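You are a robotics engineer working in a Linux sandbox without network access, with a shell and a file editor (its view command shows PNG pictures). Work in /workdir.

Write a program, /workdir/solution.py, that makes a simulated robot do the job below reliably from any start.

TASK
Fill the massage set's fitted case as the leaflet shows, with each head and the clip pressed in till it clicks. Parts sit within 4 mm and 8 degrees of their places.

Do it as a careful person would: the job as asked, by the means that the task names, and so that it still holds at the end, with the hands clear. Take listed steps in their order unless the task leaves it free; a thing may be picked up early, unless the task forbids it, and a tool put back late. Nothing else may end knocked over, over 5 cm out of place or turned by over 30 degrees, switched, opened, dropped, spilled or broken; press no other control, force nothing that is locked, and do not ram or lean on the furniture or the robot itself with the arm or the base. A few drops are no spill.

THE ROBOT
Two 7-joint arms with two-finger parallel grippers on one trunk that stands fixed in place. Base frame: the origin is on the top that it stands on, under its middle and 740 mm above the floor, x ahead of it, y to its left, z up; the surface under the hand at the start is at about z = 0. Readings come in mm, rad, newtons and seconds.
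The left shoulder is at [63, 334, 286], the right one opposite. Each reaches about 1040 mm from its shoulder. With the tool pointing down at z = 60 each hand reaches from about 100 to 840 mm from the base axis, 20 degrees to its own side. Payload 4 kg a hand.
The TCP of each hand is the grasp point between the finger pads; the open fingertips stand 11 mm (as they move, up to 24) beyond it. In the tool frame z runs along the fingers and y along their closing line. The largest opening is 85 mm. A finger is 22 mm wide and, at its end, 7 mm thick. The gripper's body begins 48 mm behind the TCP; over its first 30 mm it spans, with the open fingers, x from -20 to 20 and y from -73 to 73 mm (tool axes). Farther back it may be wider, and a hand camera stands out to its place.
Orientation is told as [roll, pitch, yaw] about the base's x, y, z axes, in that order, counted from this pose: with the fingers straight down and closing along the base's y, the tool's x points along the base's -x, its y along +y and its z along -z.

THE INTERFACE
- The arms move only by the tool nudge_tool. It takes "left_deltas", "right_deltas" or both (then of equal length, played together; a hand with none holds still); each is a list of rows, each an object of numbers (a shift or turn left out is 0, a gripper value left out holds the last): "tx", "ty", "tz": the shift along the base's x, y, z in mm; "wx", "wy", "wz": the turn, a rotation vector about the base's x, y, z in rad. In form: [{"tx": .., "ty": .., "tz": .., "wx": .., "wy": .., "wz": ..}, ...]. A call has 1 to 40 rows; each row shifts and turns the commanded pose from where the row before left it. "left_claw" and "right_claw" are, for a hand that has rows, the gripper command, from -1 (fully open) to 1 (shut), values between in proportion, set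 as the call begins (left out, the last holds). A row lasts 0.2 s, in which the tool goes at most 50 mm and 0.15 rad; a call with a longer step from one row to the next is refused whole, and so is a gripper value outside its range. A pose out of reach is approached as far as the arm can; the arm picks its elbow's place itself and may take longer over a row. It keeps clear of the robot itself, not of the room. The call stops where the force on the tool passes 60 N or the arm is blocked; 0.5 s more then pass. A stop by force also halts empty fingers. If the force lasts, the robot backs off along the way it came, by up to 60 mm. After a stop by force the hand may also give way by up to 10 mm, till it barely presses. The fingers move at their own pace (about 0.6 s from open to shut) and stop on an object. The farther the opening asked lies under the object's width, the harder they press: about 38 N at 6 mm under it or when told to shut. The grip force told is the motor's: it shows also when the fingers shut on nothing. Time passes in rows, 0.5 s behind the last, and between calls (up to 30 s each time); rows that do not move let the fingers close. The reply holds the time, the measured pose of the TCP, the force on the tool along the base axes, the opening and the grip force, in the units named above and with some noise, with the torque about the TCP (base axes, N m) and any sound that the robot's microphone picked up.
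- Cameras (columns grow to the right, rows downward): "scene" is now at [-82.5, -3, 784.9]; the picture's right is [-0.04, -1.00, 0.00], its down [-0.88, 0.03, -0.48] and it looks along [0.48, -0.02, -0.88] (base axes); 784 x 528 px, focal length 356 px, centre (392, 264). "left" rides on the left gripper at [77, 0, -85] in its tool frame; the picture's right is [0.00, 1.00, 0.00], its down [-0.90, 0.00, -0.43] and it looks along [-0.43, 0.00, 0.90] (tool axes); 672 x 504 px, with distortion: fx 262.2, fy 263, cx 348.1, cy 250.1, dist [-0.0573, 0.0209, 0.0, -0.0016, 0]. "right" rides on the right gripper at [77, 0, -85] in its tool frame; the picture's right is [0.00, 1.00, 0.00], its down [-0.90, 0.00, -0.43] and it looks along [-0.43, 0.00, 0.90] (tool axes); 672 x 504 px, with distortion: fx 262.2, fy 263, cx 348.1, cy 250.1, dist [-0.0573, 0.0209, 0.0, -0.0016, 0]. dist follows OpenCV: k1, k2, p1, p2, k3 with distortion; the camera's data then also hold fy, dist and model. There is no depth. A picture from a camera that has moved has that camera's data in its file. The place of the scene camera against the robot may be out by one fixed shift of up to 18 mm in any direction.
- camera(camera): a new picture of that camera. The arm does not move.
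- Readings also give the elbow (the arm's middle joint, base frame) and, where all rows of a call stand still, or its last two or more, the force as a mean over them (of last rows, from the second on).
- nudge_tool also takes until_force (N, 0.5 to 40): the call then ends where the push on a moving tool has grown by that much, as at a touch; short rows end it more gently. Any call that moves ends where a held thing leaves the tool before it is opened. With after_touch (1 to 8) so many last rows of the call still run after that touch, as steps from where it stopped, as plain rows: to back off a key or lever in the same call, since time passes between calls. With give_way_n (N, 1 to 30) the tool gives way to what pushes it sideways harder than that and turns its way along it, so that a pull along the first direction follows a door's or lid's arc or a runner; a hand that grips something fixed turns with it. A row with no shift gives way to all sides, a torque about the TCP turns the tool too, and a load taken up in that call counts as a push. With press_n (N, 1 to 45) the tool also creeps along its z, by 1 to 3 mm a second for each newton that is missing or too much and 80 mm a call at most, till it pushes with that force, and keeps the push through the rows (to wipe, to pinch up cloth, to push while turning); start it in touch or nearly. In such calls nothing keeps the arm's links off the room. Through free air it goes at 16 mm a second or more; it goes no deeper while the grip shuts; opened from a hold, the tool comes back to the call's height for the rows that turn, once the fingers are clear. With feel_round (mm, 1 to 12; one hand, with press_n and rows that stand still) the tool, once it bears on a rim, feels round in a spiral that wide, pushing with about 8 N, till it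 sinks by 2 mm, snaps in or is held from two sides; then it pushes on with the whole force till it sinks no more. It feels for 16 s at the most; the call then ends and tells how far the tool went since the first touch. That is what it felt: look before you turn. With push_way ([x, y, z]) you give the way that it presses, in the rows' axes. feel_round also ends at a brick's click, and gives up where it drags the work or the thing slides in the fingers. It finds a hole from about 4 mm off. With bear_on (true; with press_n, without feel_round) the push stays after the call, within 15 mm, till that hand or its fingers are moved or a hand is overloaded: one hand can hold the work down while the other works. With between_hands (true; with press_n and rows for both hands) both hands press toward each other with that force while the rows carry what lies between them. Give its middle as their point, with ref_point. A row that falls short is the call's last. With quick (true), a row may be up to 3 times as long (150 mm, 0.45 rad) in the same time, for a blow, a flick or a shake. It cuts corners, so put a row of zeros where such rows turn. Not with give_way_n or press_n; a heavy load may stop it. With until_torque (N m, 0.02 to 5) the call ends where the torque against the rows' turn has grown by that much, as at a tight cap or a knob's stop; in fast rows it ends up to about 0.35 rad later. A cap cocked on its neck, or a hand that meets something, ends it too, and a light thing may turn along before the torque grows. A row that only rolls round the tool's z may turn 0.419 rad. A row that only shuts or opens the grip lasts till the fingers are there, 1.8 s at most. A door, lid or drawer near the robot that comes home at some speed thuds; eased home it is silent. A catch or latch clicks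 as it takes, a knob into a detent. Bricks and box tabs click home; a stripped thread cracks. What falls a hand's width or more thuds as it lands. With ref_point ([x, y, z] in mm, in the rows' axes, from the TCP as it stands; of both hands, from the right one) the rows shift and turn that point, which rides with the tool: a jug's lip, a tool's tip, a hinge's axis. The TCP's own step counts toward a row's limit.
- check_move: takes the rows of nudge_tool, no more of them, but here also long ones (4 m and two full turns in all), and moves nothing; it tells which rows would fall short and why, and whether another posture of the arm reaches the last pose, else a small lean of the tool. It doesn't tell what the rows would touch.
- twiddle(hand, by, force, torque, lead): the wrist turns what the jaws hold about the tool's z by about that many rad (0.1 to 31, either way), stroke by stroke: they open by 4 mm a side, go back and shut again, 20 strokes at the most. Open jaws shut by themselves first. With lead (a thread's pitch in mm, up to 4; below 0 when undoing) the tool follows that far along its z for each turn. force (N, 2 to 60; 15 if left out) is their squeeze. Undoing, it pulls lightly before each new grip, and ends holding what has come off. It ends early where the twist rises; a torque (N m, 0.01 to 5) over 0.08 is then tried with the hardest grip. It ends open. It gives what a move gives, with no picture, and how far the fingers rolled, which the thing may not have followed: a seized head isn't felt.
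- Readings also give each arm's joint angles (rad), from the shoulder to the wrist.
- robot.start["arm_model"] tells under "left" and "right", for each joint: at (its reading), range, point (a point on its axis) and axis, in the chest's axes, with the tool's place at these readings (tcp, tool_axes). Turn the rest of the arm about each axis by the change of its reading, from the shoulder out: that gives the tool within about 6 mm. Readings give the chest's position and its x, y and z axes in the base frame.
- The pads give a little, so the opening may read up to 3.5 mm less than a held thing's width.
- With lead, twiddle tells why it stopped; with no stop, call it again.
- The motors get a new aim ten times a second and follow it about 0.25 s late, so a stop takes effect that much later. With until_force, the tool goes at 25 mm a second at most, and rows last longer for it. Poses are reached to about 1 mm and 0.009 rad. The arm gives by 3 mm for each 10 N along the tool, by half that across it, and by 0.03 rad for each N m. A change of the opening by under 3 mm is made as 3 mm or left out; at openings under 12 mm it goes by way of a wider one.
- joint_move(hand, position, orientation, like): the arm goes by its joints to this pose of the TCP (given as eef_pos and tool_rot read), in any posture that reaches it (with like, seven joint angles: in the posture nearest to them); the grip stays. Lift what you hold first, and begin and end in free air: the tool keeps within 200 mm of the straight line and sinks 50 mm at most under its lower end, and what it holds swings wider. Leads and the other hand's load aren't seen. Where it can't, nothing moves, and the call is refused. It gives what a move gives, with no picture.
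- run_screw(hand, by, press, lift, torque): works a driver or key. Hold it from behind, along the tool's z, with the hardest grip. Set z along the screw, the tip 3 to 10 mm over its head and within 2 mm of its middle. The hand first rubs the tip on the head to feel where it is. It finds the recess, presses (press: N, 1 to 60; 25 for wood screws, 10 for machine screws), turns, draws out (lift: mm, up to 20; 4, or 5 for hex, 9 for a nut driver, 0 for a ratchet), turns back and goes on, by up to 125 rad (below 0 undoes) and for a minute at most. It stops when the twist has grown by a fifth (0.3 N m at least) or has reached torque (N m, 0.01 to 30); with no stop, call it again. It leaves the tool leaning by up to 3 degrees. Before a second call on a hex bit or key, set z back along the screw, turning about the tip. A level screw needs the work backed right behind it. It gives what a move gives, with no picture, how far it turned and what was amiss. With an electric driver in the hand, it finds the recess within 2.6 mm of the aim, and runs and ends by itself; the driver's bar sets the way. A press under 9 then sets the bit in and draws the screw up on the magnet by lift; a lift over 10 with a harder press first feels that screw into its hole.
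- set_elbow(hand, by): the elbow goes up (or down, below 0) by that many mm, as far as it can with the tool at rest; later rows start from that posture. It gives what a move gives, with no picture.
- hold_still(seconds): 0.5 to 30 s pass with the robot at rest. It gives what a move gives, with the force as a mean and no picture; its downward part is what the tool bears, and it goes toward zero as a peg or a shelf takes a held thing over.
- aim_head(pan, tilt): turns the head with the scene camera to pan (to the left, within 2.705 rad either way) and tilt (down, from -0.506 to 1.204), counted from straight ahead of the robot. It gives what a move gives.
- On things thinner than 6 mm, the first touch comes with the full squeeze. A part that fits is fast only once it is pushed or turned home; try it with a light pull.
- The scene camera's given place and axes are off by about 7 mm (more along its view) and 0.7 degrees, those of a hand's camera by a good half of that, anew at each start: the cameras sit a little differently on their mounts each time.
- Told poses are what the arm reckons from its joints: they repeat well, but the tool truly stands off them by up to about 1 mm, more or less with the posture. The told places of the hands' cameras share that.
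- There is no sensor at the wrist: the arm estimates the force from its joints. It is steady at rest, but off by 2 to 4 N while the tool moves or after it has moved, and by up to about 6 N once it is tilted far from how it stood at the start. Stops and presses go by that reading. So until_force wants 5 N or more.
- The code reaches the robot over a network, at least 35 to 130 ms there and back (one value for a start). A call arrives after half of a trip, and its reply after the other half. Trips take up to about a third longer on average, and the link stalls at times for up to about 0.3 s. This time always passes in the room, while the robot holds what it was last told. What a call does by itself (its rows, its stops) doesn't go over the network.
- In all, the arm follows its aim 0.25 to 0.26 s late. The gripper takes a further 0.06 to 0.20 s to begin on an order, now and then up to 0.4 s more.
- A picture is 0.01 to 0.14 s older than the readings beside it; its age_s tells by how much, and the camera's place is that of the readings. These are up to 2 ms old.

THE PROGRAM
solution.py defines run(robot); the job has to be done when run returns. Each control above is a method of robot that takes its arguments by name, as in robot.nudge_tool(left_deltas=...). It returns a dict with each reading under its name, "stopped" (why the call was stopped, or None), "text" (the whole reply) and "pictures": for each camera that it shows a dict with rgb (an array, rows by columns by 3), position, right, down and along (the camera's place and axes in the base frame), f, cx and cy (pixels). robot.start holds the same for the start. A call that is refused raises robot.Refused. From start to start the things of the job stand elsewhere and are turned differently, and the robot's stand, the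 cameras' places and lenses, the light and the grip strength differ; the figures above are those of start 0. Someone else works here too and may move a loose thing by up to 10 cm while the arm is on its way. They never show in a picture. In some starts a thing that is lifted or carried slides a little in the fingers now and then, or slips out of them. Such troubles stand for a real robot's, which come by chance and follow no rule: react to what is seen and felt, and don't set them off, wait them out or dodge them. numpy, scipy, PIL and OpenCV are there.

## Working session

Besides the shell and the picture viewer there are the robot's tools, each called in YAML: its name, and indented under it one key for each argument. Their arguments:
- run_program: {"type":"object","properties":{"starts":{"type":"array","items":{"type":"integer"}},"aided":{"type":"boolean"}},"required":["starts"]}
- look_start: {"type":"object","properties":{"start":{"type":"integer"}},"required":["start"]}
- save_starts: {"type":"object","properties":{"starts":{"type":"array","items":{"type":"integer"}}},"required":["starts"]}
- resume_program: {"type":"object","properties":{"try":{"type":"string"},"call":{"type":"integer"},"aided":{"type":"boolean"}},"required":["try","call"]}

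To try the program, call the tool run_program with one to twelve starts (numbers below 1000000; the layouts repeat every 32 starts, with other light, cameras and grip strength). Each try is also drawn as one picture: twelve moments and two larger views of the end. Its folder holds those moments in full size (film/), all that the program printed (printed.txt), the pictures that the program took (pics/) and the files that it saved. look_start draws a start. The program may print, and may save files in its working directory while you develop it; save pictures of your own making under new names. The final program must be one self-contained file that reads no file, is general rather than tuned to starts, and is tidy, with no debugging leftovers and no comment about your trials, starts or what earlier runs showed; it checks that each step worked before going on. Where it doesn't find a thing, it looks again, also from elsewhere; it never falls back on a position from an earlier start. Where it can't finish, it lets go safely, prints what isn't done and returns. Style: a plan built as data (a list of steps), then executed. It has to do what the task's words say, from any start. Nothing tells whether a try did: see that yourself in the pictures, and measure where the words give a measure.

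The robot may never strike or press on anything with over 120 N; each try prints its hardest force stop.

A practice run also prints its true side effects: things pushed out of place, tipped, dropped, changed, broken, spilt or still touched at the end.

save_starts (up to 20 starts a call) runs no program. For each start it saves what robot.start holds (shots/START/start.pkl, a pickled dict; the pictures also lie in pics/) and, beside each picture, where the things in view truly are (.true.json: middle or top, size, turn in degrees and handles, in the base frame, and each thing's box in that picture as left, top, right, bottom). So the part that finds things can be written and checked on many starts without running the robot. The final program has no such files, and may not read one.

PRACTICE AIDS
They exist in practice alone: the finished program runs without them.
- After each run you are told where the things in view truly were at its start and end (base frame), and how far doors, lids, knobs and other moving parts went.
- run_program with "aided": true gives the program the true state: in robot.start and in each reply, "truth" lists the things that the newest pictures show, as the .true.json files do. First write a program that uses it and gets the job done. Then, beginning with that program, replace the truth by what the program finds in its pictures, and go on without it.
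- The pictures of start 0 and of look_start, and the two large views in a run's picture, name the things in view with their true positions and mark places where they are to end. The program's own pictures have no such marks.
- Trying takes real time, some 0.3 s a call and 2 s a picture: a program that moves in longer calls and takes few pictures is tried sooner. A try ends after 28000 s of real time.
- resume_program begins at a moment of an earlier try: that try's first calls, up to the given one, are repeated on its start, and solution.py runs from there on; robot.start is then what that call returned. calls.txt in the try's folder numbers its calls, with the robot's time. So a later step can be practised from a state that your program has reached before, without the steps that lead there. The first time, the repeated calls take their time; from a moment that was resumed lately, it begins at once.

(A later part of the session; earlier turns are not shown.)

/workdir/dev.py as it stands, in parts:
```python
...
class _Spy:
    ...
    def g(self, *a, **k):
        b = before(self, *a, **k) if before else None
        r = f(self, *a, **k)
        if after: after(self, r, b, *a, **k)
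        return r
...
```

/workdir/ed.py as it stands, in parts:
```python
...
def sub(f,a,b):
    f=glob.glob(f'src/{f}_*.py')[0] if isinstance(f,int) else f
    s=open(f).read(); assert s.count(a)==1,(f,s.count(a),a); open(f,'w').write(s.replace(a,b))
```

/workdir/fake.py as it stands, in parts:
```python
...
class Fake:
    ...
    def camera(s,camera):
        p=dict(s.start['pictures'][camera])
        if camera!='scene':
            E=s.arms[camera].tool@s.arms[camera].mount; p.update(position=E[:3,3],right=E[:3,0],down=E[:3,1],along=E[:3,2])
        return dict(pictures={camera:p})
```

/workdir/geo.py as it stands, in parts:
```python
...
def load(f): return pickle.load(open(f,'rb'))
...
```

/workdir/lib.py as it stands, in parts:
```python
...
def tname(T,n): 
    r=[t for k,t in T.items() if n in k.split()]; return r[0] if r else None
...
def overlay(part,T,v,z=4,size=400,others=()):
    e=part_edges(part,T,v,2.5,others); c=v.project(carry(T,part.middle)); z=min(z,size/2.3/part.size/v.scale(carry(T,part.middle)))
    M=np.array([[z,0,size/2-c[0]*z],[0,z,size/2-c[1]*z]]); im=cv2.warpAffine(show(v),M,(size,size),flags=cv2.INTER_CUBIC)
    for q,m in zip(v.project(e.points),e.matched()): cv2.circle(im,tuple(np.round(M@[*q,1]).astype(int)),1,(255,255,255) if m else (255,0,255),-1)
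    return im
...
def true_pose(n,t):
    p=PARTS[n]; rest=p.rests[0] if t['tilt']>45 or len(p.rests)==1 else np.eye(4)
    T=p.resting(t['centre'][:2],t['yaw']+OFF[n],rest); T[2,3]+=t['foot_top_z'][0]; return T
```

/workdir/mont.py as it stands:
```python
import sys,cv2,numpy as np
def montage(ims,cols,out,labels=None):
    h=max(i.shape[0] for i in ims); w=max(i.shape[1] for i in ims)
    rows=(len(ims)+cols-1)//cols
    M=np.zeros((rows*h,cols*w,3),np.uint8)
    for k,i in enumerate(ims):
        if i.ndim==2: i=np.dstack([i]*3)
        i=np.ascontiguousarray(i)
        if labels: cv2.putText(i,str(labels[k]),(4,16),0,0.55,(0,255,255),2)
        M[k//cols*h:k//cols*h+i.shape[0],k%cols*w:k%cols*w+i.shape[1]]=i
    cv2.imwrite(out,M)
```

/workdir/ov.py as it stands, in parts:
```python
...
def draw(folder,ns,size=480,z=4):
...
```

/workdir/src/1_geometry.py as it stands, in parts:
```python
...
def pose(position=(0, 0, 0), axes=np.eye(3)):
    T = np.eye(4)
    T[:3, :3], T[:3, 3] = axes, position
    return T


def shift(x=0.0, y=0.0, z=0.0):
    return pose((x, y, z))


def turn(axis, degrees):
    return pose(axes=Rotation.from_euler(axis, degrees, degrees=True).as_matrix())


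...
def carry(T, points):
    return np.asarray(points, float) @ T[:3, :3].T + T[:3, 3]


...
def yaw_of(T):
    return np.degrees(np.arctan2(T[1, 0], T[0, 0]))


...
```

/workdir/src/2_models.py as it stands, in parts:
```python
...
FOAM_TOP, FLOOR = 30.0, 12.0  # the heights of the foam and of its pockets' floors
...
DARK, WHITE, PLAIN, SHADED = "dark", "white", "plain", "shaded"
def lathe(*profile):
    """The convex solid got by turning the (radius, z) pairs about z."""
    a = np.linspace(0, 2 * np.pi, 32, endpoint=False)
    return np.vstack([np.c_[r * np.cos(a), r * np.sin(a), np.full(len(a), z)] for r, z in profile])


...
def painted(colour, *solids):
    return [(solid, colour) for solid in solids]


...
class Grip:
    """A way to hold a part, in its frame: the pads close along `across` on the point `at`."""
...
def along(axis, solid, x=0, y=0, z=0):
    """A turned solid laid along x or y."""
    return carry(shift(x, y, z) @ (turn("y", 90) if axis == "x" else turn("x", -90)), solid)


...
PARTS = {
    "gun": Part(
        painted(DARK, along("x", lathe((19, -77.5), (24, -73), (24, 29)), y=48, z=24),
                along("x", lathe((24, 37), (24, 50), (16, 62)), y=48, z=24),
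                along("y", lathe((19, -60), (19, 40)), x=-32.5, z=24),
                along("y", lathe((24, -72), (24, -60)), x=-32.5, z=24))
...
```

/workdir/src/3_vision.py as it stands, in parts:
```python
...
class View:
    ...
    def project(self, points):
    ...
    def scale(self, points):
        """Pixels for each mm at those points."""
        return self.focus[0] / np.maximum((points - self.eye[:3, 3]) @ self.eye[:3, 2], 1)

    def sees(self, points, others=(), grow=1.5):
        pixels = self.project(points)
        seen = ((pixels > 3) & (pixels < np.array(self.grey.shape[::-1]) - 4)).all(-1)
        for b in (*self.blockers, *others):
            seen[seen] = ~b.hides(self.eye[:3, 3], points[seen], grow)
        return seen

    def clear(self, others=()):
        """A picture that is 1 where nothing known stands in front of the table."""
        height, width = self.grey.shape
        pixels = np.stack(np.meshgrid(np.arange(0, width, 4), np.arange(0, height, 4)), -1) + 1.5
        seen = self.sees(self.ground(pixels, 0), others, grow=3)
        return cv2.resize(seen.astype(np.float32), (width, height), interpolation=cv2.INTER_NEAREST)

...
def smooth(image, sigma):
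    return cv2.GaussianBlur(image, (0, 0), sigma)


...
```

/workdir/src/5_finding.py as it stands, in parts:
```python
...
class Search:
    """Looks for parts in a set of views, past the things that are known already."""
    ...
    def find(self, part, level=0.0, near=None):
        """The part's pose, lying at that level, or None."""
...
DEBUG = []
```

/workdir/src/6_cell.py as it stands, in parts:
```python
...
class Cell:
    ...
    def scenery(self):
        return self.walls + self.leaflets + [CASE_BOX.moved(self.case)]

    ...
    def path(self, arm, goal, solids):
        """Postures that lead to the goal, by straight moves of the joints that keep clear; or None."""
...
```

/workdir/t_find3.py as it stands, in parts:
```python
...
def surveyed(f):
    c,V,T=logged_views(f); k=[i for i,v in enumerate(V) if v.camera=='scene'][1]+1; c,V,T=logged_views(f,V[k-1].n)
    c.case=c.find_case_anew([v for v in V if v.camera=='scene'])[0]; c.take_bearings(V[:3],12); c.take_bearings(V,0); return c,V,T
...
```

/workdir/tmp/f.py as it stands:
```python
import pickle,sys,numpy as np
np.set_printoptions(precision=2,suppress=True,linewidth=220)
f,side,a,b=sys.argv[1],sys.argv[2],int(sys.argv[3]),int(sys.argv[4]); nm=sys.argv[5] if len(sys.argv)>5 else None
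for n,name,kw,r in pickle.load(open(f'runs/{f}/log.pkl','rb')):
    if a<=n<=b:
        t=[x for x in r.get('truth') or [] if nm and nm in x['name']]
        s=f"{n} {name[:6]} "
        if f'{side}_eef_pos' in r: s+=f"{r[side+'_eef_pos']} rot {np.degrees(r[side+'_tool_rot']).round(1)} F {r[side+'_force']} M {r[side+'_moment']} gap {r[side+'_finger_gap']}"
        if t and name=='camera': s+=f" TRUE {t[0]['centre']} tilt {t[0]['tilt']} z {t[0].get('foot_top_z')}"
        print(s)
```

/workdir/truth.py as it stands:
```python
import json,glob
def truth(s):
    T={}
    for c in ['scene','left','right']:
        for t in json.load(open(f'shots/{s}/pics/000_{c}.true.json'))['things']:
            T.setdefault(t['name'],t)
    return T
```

```bash
cd /workdir && grep -h -B1 " load .* +[0-9]" runs/015*/printed.txt | cut -c1-230; awk '/===== dome/,0' runs/015_start7/printed.txt | cut -c1-220;  awk '/===== gun/,/===== clip/' runs/015_start5/printed.txt | cut -c1-220; cat t_find3.py t_plan.py
```

```text
[43 123s] stroke left gun at [ 141. -171.   54.] lean 0 w 38 cost 0.6
[45 130s]  load 1 (0.57 n52 0.0/0.0) (0.73 n67 0.6/0.6) (0.75 n69 4.2/2.4) +9 [-1.4 -0.2  3.4 -1.3  4.8  0.5] err [-1.   0.  -3.9] tilt 5/0 gap 38.1
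--
[411 771s] park left
[414 778s]  load 1 (0.24 n23 0.0/0.0) (0.46 n42 2.1/2.8) (0.47 n44 2.2/3.1) +9 [-0.3 -0.2 -0.2 -0.  -2.8 -0.2] err [0.1 1.1 0.8] tilt 3/0 gap 44.9
--
[45 139s] stroke left gun at [366. 306.  52.] lean 15 w 48 cost 0.5
[47 144s]  load 1 (0.09 n8 0.0/0.0) (0.26 n25 3.2/5.7) (0.98 n108 5.8/13.7) +9 [-2.8 -0.1  1.   1.  13.7 -0.6] err [-0.1  1.9 -0.4] tilt 14/15 gap 48.0
[47 144s] stroke left gun at [111. 565.  39.] lean 29 w 48 cost 0.4
[49 150s]  load 1 (0.11 n10 0.0/0.0) (0.12 n11 1.4/1.8) (0.61 n35 6.7/6.1) +9 [-7.5  0.8 -7.4  3.3 12.3 -0.5] err [-9.4 -5.9 18. ] tilt 13/32 gap 47.3
--
[183 358s] stroke right ball at [451.  23.  66.] lean 0 w 38 cost 0.1
[185 359s]  load 1 (0.17 n10 0.0/0.0) (0.35 n15 5.9/5.3) (0.96 n54 8.6/6.3) +9 [ 2.7  0.4 -8.3  0.7 -6.4  0.5] err [ 0.  -1.1  2.1] tilt 7/6 gap 37.6
--
[302 552s] park right
[305 561s]  load 1 (0.72 n71 0.0/0.0) (0.74 n73 0.3/0.6) (0.71 n70 0.3/0.6) +9 [ 0. -0. -0.  0. -0. -0.] err [-0.7  1.   0.8] tilt 0/0 gap 18.2
[400 716s] ===== dome
[400 716s] stroke right dome at [ 197. -506.   28.] lean 15 w 20 cost 15.1
[402 723s]  refit (0.98 n88 1.6/1.8) [ 0.7 -0.5  0.9]
[405 728s]  refit (0.87 n143 0.3/0.3) [ 0.9 -0.5  0.9]
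Stopping: there is no way on for the dome.
[409 733s] stroke right dome at [ 197. -507.   27.] lean 15 w 20 cost 0
[411 735s]  load 1 (0.66 n79 0.0/0.0) (0.97 n119 0.2/2.1) [-0.3  0.2 -0.4 -0.4  2.   0.5] err [ 0.9 -1.1  0.3] tilt 79/81 gap 19.5
[413 740s]  feel {'force': 6} miss [-1.2   0.3   4.97] gap 19.5 True bottom 9.6
Not in the case: dome, battery, charger, bottle.
calls 416 clock 744.4 real 448 cpu 72
[36 84s] ===== gun
[36 84s] stroke right gun at [127. 159.  41.] lean 0 w 48 cost 1.1
[39 120s]  refit (0.99 n295 5.3/0.6) [0.1 0.2 0.2]
[39 120s] stroke right gun at [122. 161.  41.] lean 0 w 48 cost 0.7
[41 121s]  refit (0.99 n294 0.2/0.1) [0.1 0.5 0.2]
[44 126s]  refit (0.84 n275 0.8/0.3) [-0.1 -0.4  0.2]
[48 131s] stroke right gun at [404. 209.  53.] lean 0 w 48 cost 0.3
[50 134s]  load 1 (0.26 n60 0.0/0.0) (0.97 n216 1.8/1.1) [-1.3 -0.2 -0.9 -1.  -0.1 -0.5] err [ 0.1 -2.   0. ] tilt 1/0 gap 48.0
[56 142s]  feel {'force': 10, 'step': 3} miss [ 0.1  -1.75 17.07] gap 48.0 True bottom 17.4
[61 148s]  SEAT gun None (1.00 n21 0.8/1.6) click False err [ 0.6 -0.  -1. ] tilt 7
[61 148s] ===== clip
from lib import *
def surveyed(f):
    c,V,T=logged_views(f); k=[i for i,v in enumerate(V) if v.camera=='scene'][1]+1; c,V,T=logged_views(f,V[k-1].n)
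    c.case=c.find_case_anew([v for v in V if v.camera=='scene'])[0]; c.take_bearings(V[:3],12); c.take_bearings(V,0); return c,V,T
if __name__=='__main__':
  ims=[]
  for f in sys.argv[1:]:
    c,V,T=surveyed(f); tc=T['fitted case']; print(f,'case',c.case[:2,3]-tc['centre'][:2],round(yaw_of(c.case)-tc['yaw'],2),{k:untwist(v)*[1,1,1,1e3,1e3,1e3] for k,v in c.fixes.items()})
    0 and print(np.array([(fit_case(c.case,[v]).pose-c.case)[:2,3] for v in V]).T)
    t0=time.time(); S=Search(V,c.scenery()); out=[]
    for n,p in PARTS.items():
        DEBUG.clear(); P=S.find(p); t=tname(T,n); sc=' '.join(f'{a:.2f}/{f.share:.2f}' for a,f in sorted(DEBUG,key=lambda d:-d[0]*d[1].share)[:2])
        if P is None: out.append(f'{n} NONE{"" if t else "(unseen)"} {sc}')
        else:
            e=np.linalg.norm(carry(P,p.middle)[:2]-t['centre'][:2]) if t else -1; c.poses[n]=P
            out.append(f'{n} {"BAD" if e>10 or e<0 or (P[2,2]>.9)!=(p.rests[0][2,2]>.9) else ""}{e:.1f} {sc}')
    C=Search(V,c.parts()+c.scenery()).clutter()
    print(round(time.time()-t0),'s',' | '.join(out),flush=True)
    num=den=0
    for v,cl in zip(V,S.clear):
        r=lay_out(v,list(cv2.split(show(v).astype(np.float32)))+[cl],15); num=num+np.dstack(r[:3])*r[3][...,None]; den=den+r[3][...,None]
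    im=cv2.resize((num/(den+1e-3)).astype(np.uint8),None,fx=2,fy=2)
    for b,col in [(b,(0,0,255)) for b in C]+[(b,(0,255,0)) for b in c.parts()]:
        q=(b.skin(500)[:,:2]-(XS[0],YS[0]))/2; cv2.polylines(im,[cv2.convexHull(q[:,::-1].round().astype(np.int32))],True,col)
    ims.append(im[::-1,::-1])
  montage(ims,2,'tmp/a.png')
from fake import *
def world(s,cls=None):
    R=Fake(start(s)); c=(cls or Planner)(R); V=[c.view(k,p) for k,p in R.start['pictures'].items()]; c.case=c.find_case_anew([v for v in V if v.camera=='scene'])[0]; c.take_bearings(V,0); T=truth(s)
    t=T['fitted case']; c.case=shift(*t['centre'][:2])@turn('z',t['yaw']); t=T['leaflet']; c.leaflets[0]=LEAFLET_BOX.moved(shift(*t['centre'][:2])@turn('z',t['yaw']+90)@shift(-96))
    ly=c.walls[1].frame[1,3]-c.walls[1].half[1]; bx=c.walls[0].frame[0,3]-c.walls[0].half[0]
    c.clutter=[box((bx-400,bx-345),(ly-1245,ly-1100),(0,90)),box((bx-505,bx-445),(ly-1400,ly-1095),(0,32))]
    for n,p in PARTS.items():
        t=tname(T,n)
        if t: c.poses[n]=p.resting(t['centre'],t['yaw']+OFF[n],p.rests[0])
    return R,c
def lean(T): return round(angle_between(T[:3,2],-UP))
if __name__=='__main__':
  for s in map(int,sys.argv[1:]):
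    R,c=world(s); out=[]; t0=time.time()
    for _,n in PLAN:
        if n not in c.poses: out.append(n+' -'); c.poses[n]=c.case@PARTS[n].place; continue
        o=n+' '
        for k in range(2):
            st=c.way_to_take(n,c.poses[n])
            if not st: o+='NOTAKE'+str(c.poses[n][:2,3].round()); break
            o+=f'{st.arm.side[0]}{lean(st.end)}({st.cost:.0f})'; arm,load=st.arm,st.load
            w=c.way_in(arm,load)
            if w: break
            m=c.way_across(arm,load)
            if m: o+='x'; break
            r=c.way_to_set_down(arm,load)
            if not r: o+='NORELAY'; break
            c.poses[n]=r.end@load.pose; o+='>'+str(c.poses[n][:2,3].round())
        c.poses[n]=c.case@PARTS[n].place; out.append(o)
    print(s,round(time.time()-t0),'s',' | '.join(out),flush=True)
```

```bash
cd /workdir && python - <<'E'
import pickle
log=pickle.load(open('runs/015_start5/log.pkl','rb'))
last=None
for n,name,kw,r in log:
    for t in r.get('truth') or []:
        if ('gun' in t['name'] or 'case' in t['name']) and name=='camera' and 48<n<80: print(n,{k:v for k,v in t.items() if k not in('box','boxes','pictures','in')})
E
python tmp/f.py 015_start5 right 53 61; ls runs/015_start5
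```

```text
50 {'name': 'fitted case', 'centre': [384.0, 136.0, 15.0], 'size': [380.0, 230.0, 30.0], 'yaw': -90.0, 'tilt': 0, 'foot_top_z': [0.0, 30.0]}
50 {'name': 'display massage gun', 'centre': [356.0, 215.0, 131.0], 'size': [155.0, 144.0, 48.0], 'yaw': -90.0, 'tilt': 0, 'foot_top_z': [107.0, 155.0]}
54 {'name': 'fitted case', 'centre': [384.0, 136.0, 15.0], 'size': [380.0, 230.0, 30.0], 'yaw': -90.0, 'tilt': 0, 'foot_top_z': [0.0, 30.0]}
54 {'name': 'display massage gun', 'centre': [356.0, 216.0, 58.0], 'size': [155.0, 144.0, 48.0], 'yaw': -90.0, 'tilt': 1, 'foot_top_z': [33.0, 84.0]}
61 {'name': 'fitted case', 'centre': [384.0, 136.0, 15.0], 'size': [380.0, 230.0, 30.0], 'yaw': -90.0, 'tilt': 0, 'foot_top_z': [0.0, 30.0]}
61 {'name': 'display massage gun', 'centre': [355.0, 215.0, 37.0], 'size': [155.0, 144.0, 48.0], 'yaw': -90.0, 'tilt': 7, 'foot_top_z': [1.0, 73.0]}
64 {'name': 'fitted case', 'centre': [384.0, 136.0, 15.0], 'size': [380.0, 230.0, 30.0], 'yaw': -90.0, 'tilt': 0, 'foot_top_z': [0.0, 30.0]}
64 {'name': 'display massage gun', 'centre': [355.0, 215.0, 37.0], 'size': [155.0, 144.0, 48.0], 'yaw': -90.0, 'tilt': 7, 'foot_top_z': [1.0, 73.0]}
67 {'name': 'fitted case', 'centre': [384.0, 136.0, 15.0], 'size': [380.0, 230.0, 30.0], 'yaw': -90.0, 'tilt': 0, 'foot_top_z': [0.0, 30.0]}
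67 {'name': 'display massage gun', 'centre': [355.0, 215.0, 37.0], 'size': [155.0, 144.0, 48.0], 'yaw': -90.0, 'tilt': 7, 'foot_top_z': [1.0, 73.0]}
74 {'name': 'fitted case', 'centre': [384.0, 136.0, 15.0], 'size': [380.0, 230.0, 30.0], 'yaw': -90.0, 'tilt': 0, 'foot_top_z': [0.0, 30.0]}
74 {'name': 'display massage gun', 'centre': [355.0, 215.0, 37.0], 'size': [155.0, 144.0, 48.0], 'yaw': -90.0, 'tilt': 7, 'foot_top_z': [1.0, 73.0]}
75 {'name': 'fitted case', 'centre': [384.0, 136.0, 15.0], 'size': [380.0, 230.0, 30.0], 'yaw': -90.0, 'tilt': 0, 'foot_top_z': [0.0, 30.0]}
75 {'name': 'display massage gun', 'centre': [355.0, 215.0, 37.0], 'size': [155.0, 144.0, 48.0], 'yaw': -90.0, 'tilt': 7, 'foot_top_z': [1.0, 73.0]}
76 {'name': 'fitted case', 'centre': [384.0, 136.0, 15.0], 'size': [380.0, 230.0, 30.0], 'yaw': -90.0, 'tilt': 0, 'foot_top_z': [0.0, 30.0]}
76 {'name': 'display massage gun', 'centre': [355.0, 215.0, 37.0], 'size': [155.0, 144.0, 48.0], 'yaw': -90.0, 'tilt': 7, 'foot_top_z': [1.0, 73.0]}
79 {'name': 'fitted case', 'centre': [384.0, 136.0, 15.0], 'size': [380.0, 230.0, 30.0], 'yaw': -90.0, 'tilt': 0, 'foot_top_z': [0.0, 30.0]}
79 {'name': 'display massage gun', 'centre': [355.0, 215.0, 37.0], 'size': [155.0, 144.0, 48.0], 'yaw': -90.0, 'tilt': 7, 'foot_top_z': [1.0, 73.0]}
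53 nudge_ [404.4, 209.7, 74.4] rot [ -0.8   0.2 -89.9] F [-0.8, -0.1, -3.8] M [-0.09, -0.43, -0.01] gap 48.0
54 camera 
55 nudge_ [404.4, 210.5, 74.0] rot [ -1.1  -0.1 -90.4] F [-0.4, -0.1, -3.0] M [-0.08, -0.26, 0.05] gap 48.0
56 nudge_ [404.8, 209.0, 56.9] rot [ -1.3   0.1 -90.1] F [-1.4, -0.2, -1.7] M [-0.45, -0.52, 0.12] gap 48.0
57 nudge_ [404.8, 209.0, 56.9] rot [ -1.3   0.1 -90.2] F [-0.3, 1.4, 0.1] M [-0.23, -0.26, 0.04] gap 60.4
58 nudge_ [404.6, 211.4, 79.4] rot [ -1.2   0.2 -90.2] F [0.3, 1.3, 1.2] M [-0.12, -0.07, -0.1] gap 60.4
59 nudge_ [404.9, 209.2, 79.5] rot [ -1.3   0.2 -90.2] F [-0.8, 0.3, 1.3] M [-0.03, -0.24, -0.06] gap 60.4
60 nudge_ [405.0, 209.6, 147.4] rot [ -1.3   0.  -90.2] F [0.3, 0.9, 0.4] M [-0.03, -0.07, 0.08] gap 60.4
61 camera 
calls.txt
film
film.png
log.pkl
pics
printed.txt
rec.pkl
solution.py
```

```bash
cd /workdir && cat > tmp/h.py <<'E'
import sys; sys.path.insert(0,'/workdir')
from t_find3 import *
ims=[]
for f in sys.argv[1:]:
    c,V,T=surveyed(f); t=tname(T,'gun'); P=true_pose('gun',t); p=PARTS['gun']; hs=[]
    for v in V:
        q=carry(P,[(33,48,48)])
        if v.sees(q,c.leaflets)[0]:
            px=v.project(q)[0].round().astype(int); hs.append((v.camera[0],round(float(v.scale(q)[0]),2),cv2.cvtColor(smooth(v.rgb,.7),cv2.COLOR_RGB2HSV)[px[1],px[0]].round(2).tolist()))
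            if f.endswith('3'): ims.append(overlay(p,P,v,size=300))
    print(f,[(a,b,round(h[0]),round(h[1],2),round(h[2],2)) for a,b,h in hs])
    S=Search(V,c.scenery()); DEBUG.clear(); r=S.find(p); print([(round(a,2),round(g.share,2),g.count,g.pose[:2,3].round(),round(yaw_of(g.pose))) for a,g in DEBUG],t['centre'],t['yaw'])
montage(ims,6,'tmp/a.png')
E
python tmp/h.py 015_start3 015_start5 015_start7
```

```text
015_start3 [('l', 0.94, 94, 0.51, 0.96), ('l', 0.91, 93, 0.5, 0.83), ('r', 0.6, 94, 0.49, 0.83), ('l', 0.88, 96, 0.39, 0.87), ('l', 0.89, 97, 0.37, 1.06), ('l', 0.89, 97, 0.35, 0.65)]
[(np.float64(0.67), np.float64(0.47), np.int64(375), array([238., 512.]), 32), (np.float64(0.48), np.float64(0.26), np.int64(16), array([700., 410.]), 160), (np.float64(0.4), np.float64(0.22), np.int64(25), array([ 363., -822.]), 47), (np.float64(0.39), np.float64(0.25), np.int64(157), array([ 398., -415.]), 1), (np.float64(0.35), np.float64(0.2), np.int64(117), array([ 333., -422.]), 179)] [239.0, 510.0, 24.0] 30.0
015_start5 [('s', 0.39, 101, 0.26, 0.86), ('l', 0.92, 91, 0.55, 0.94), ('l', 0.92, 92, 0.53, 1.02), ('r', 0.92, 91, 0.55, 0.99), ('r', 0.93, 91, 0.49, 0.68), ('s', 0.39, 101, 0.27, 0.86)]
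[(np.float64(0.62), np.float64(0.66), np.int64(539), array([ 81., 174.]), -100), (np.float64(0.52), np.float64(0.26), np.int64(17), array([707., 320.]), 157), (np.float64(0.37), np.float64(0.28), np.int64(67), array([-120.,  282.]), 0), (np.float64(0.36), np.float64(0.18), np.int64(135), array([ 392., -457.]), 14), (np.float64(0.32), np.float64(0.2), np.int64(157), array([ 387., -461.]), 12)] [76.0, 175.0, 24.0] -101.0
015_start7 [('s', 0.4, 99, 0.44, 1.1), ('l', 0.93, 93, 0.56, 1.05), ('r', 0.94, 93, 0.58, 1.01), ('l', 0.78, 99, 0.33, 0.73), ('l', 0.92, 95, 0.5, 1.17), ('l', 0.78, 99, 0.39, 0.68), ('l', 0.99, 94, 0.61, 1.14), ('s', 0.4, 99, 0.43, 1.22)]
[(np.float64(0.69), np.float64(0.81), np.int64(564), array([275., 187.]), 86), (np.float64(0.51), np.float64(0.35), np.int64(43), array([712., 173.]), 180), (np.float64(0.39), np.float64(0.14), np.int64(94), array([ 397., -720.]), 1), (np.float64(0.35), np.float64(0.15), np.int64(99), array([ 397., -720.]), 1), (np.float64(0.3), np.float64(0.13), np.int64(126), array([160., -60.]), 172)] [276.0, 187.0, 24.0] 86.0
```

```bash
cd /workdir && cp -r src tmp/src_ctx3 && cat ed.py && python - <<'E'
from ed import sub
# ---- models
sub(2,'''    rests: list = field(default_factory=lambda: [np.eye(4)])  # the ways in which it can lie
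''','''    rests: list = field(default_factory=lambda: [np.eye(4)])  # how it can lie, the usual way first
    tops: list = field(default_factory=list)  # where a fingertip feels whether it is right down
''')
sub(2,'''                side_grips=[Grip((0, 0, 10), (0, 1, 0), 20, 11, rolls=True),
                            Grip((0, 0, 43), (0, 1, 0), breadth or width, 9, rolls=not breadth, cost=5),
                            Grip((0, 0, length / 2), (0, 0, 1), length, 9, cost=6)],
                rests=[turn("y", 90 - tilt), np.eye(4)])
''','''                side_grips=[Grip((0, 0, 10), (0, 1, 0), 20, 11, rolls=True),
                            Grip((0, 0, 10), (1, 0, 0), 20, 11, rolls=True),
                            Grip((0, 0, 43), (0, 1, 0), breadth or width, 9, rolls=not breadth, cost=5),
                            Grip((0, 0, length / 2), (0, 0, 1), length, 9, cost=6)],
                rests=[turn("y", 90 - tilt), UPRIGHT, ON_EDGE if breadth else UPSIDE_DOWN])
''')
sub(2,'''ON_ITS_SIDE = turn("y", 90)
''','')
sub(2,'''DARK, WHITE, PLAIN, SHADED = "dark", "white", "plain", "shaded"
''','''DARK, WHITE, PLAIN, SHADED = "dark", "white", "plain", "shaded"
UPRIGHT, ON_ITS_SIDE, ON_EDGE, UPSIDE_DOWN = np.eye(4), turn("y", 90), turn("x", 90), turn("y", 180)
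''')
sub(2,'lambda: [np.eye(4)])','lambda: [UPRIGHT])')
sub(2,'''        + painted(PLAIN, along("x", lathe((24, 29), (24, 37)), y=48, z=24),
                  along("x", lathe((12, 62), (12, 77.5)), y=48, z=24)),
        shift(-79.7, -28, FLOOR), 1,
        [Grip((-32.5, 4, 24), (1, 0, 0), 38, 5, rolls=True), Grip((6, 48, 24), (0, 1, 0), 48, 5, rolls=True)]),
''','''        + painted(94, along("x", lathe((24, 29), (24, 37)), y=48, z=24))
        + painted(PLAIN, along("x", lathe((12, 62), (12, 77.5)), y=48, z=24)),
        shift(-79.7, -28, FLOOR), 1,
        top_grips=[Grip((-32.5, 7, 24), (1, 0, 0), 38, 5, rolls=True),
                   Grip((3, 48, 24), (0, 1, 0), 48, 5, rolls=True)],
        tops=[(-60, 48, 48), (-32.5, -66, 48)]),
''')
sub(2,'''                    Grip((0, 0, 49.5), (0, 0, 1), 9, 7, cost=1)],
        rests=[ON_ITS_SIDE, np.eye(4)]),
''','''                    Grip((0, 0, 49.5), (0, 0, 1), 9, 7, cost=1),
                    Grip((0, -37, 16), (1, 0, 0), 20, 7, cost=1), Grip((0, 37, 16), (1, 0, 0), 20, 7, cost=1)],
        rests=[ON_ITS_SIDE, UPRIGHT, UPSIDE_DOWN, ON_EDGE]),
''')
sub(2,'''        [Grip((0, y, 27), (1, 0, 0), 35, 8, cost=abs(y) / 6) for y in (0, -20, 20)]),
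''','''        top_grips=[Grip((0, y, 27), (1, 0, 0), 35, 8, cost=abs(y) / 6) for y in (0, -20, 20)],
        tops=[(0, -33, 35), (0, 33, 35)]),
''')
sub(2,'''        [Grip((0, 0, 35), (0, 1, 0), 29, 12), Grip((0, 0, 35), (1, 0, 0), 45, 12)]),
''','''        top_grips=[Grip((0, 0, 35), (0, 1, 0), 29, 12), Grip((0, 0, 35), (1, 0, 0), 45, 12)],
        side_grips=[Grip((0, 0, 9), (0, 1, 0), 29, 9), Grip((0, 0, 9), (1, 0, 0), 45, 9)],
        rests=[UPRIGHT, ON_EDGE, ON_ITS_SIDE], tops=[(0, 0, 64)]),
''')
sub(2,'''        [Grip((0, 0, 38), (1, 0, 0), 32, 14)]),
''','''        top_grips=[Grip((0, 0, 38), (1, 0, 0), 32, 14)],
        side_grips=[Grip((0, 0, 10), (0, 1, 0), 32, 10, rolls=True)],
        rests=[UPRIGHT, ON_ITS_SIDE], tops=[(0, 0, 75)]),
''')
E
cat > tmp/c.py <<'E'
import sys; sys.path.insert(0,'/workdir')
from lib import *
import ov
rec=pickle.load(open('runs/015_start0/rec.pkl','rb')); print([(r[0],r[1]) for r in rec if r[2]=='charger'])
for f in glob.glob('runs/*/rec.pkl'):
    r=pickle.load(open(f,'rb')) or []; print(f,[(x[0],x[1]) for x in r if x[2]=='charger'])
montage(ov.draw('015_start0',[r[0] for r in rec if r[2]=='charger'],size=560),3,'tmp/a.png')
E
python tmp/c.py
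```

```text
import os; os.chdir('/workdir')
import glob
def sub(f,a,b):
    f=glob.glob(f'src/{f}_*.py')[0] if isinstance(f,int) else f
    s=open(f).read(); assert s.count(a)==1,(f,s.count(a),a); open(f,'w').write(s.replace(a,b))
[(405, 'refit'), (408, 'refit'), (414, 'load')]
runs/015_start0/rec.pkl [(405, 'refit'), (408, 'refit'), (414, 'load')]
runs/015_start6/rec.pkl []
runs/015_start7/rec.pkl []
runs/015_start5/rec.pkl []
runs/013_start2/rec.pkl []
runs/015_start4/rec.pkl []
runs/015_start3/rec.pkl []
runs/013_start1/rec.pkl []
```

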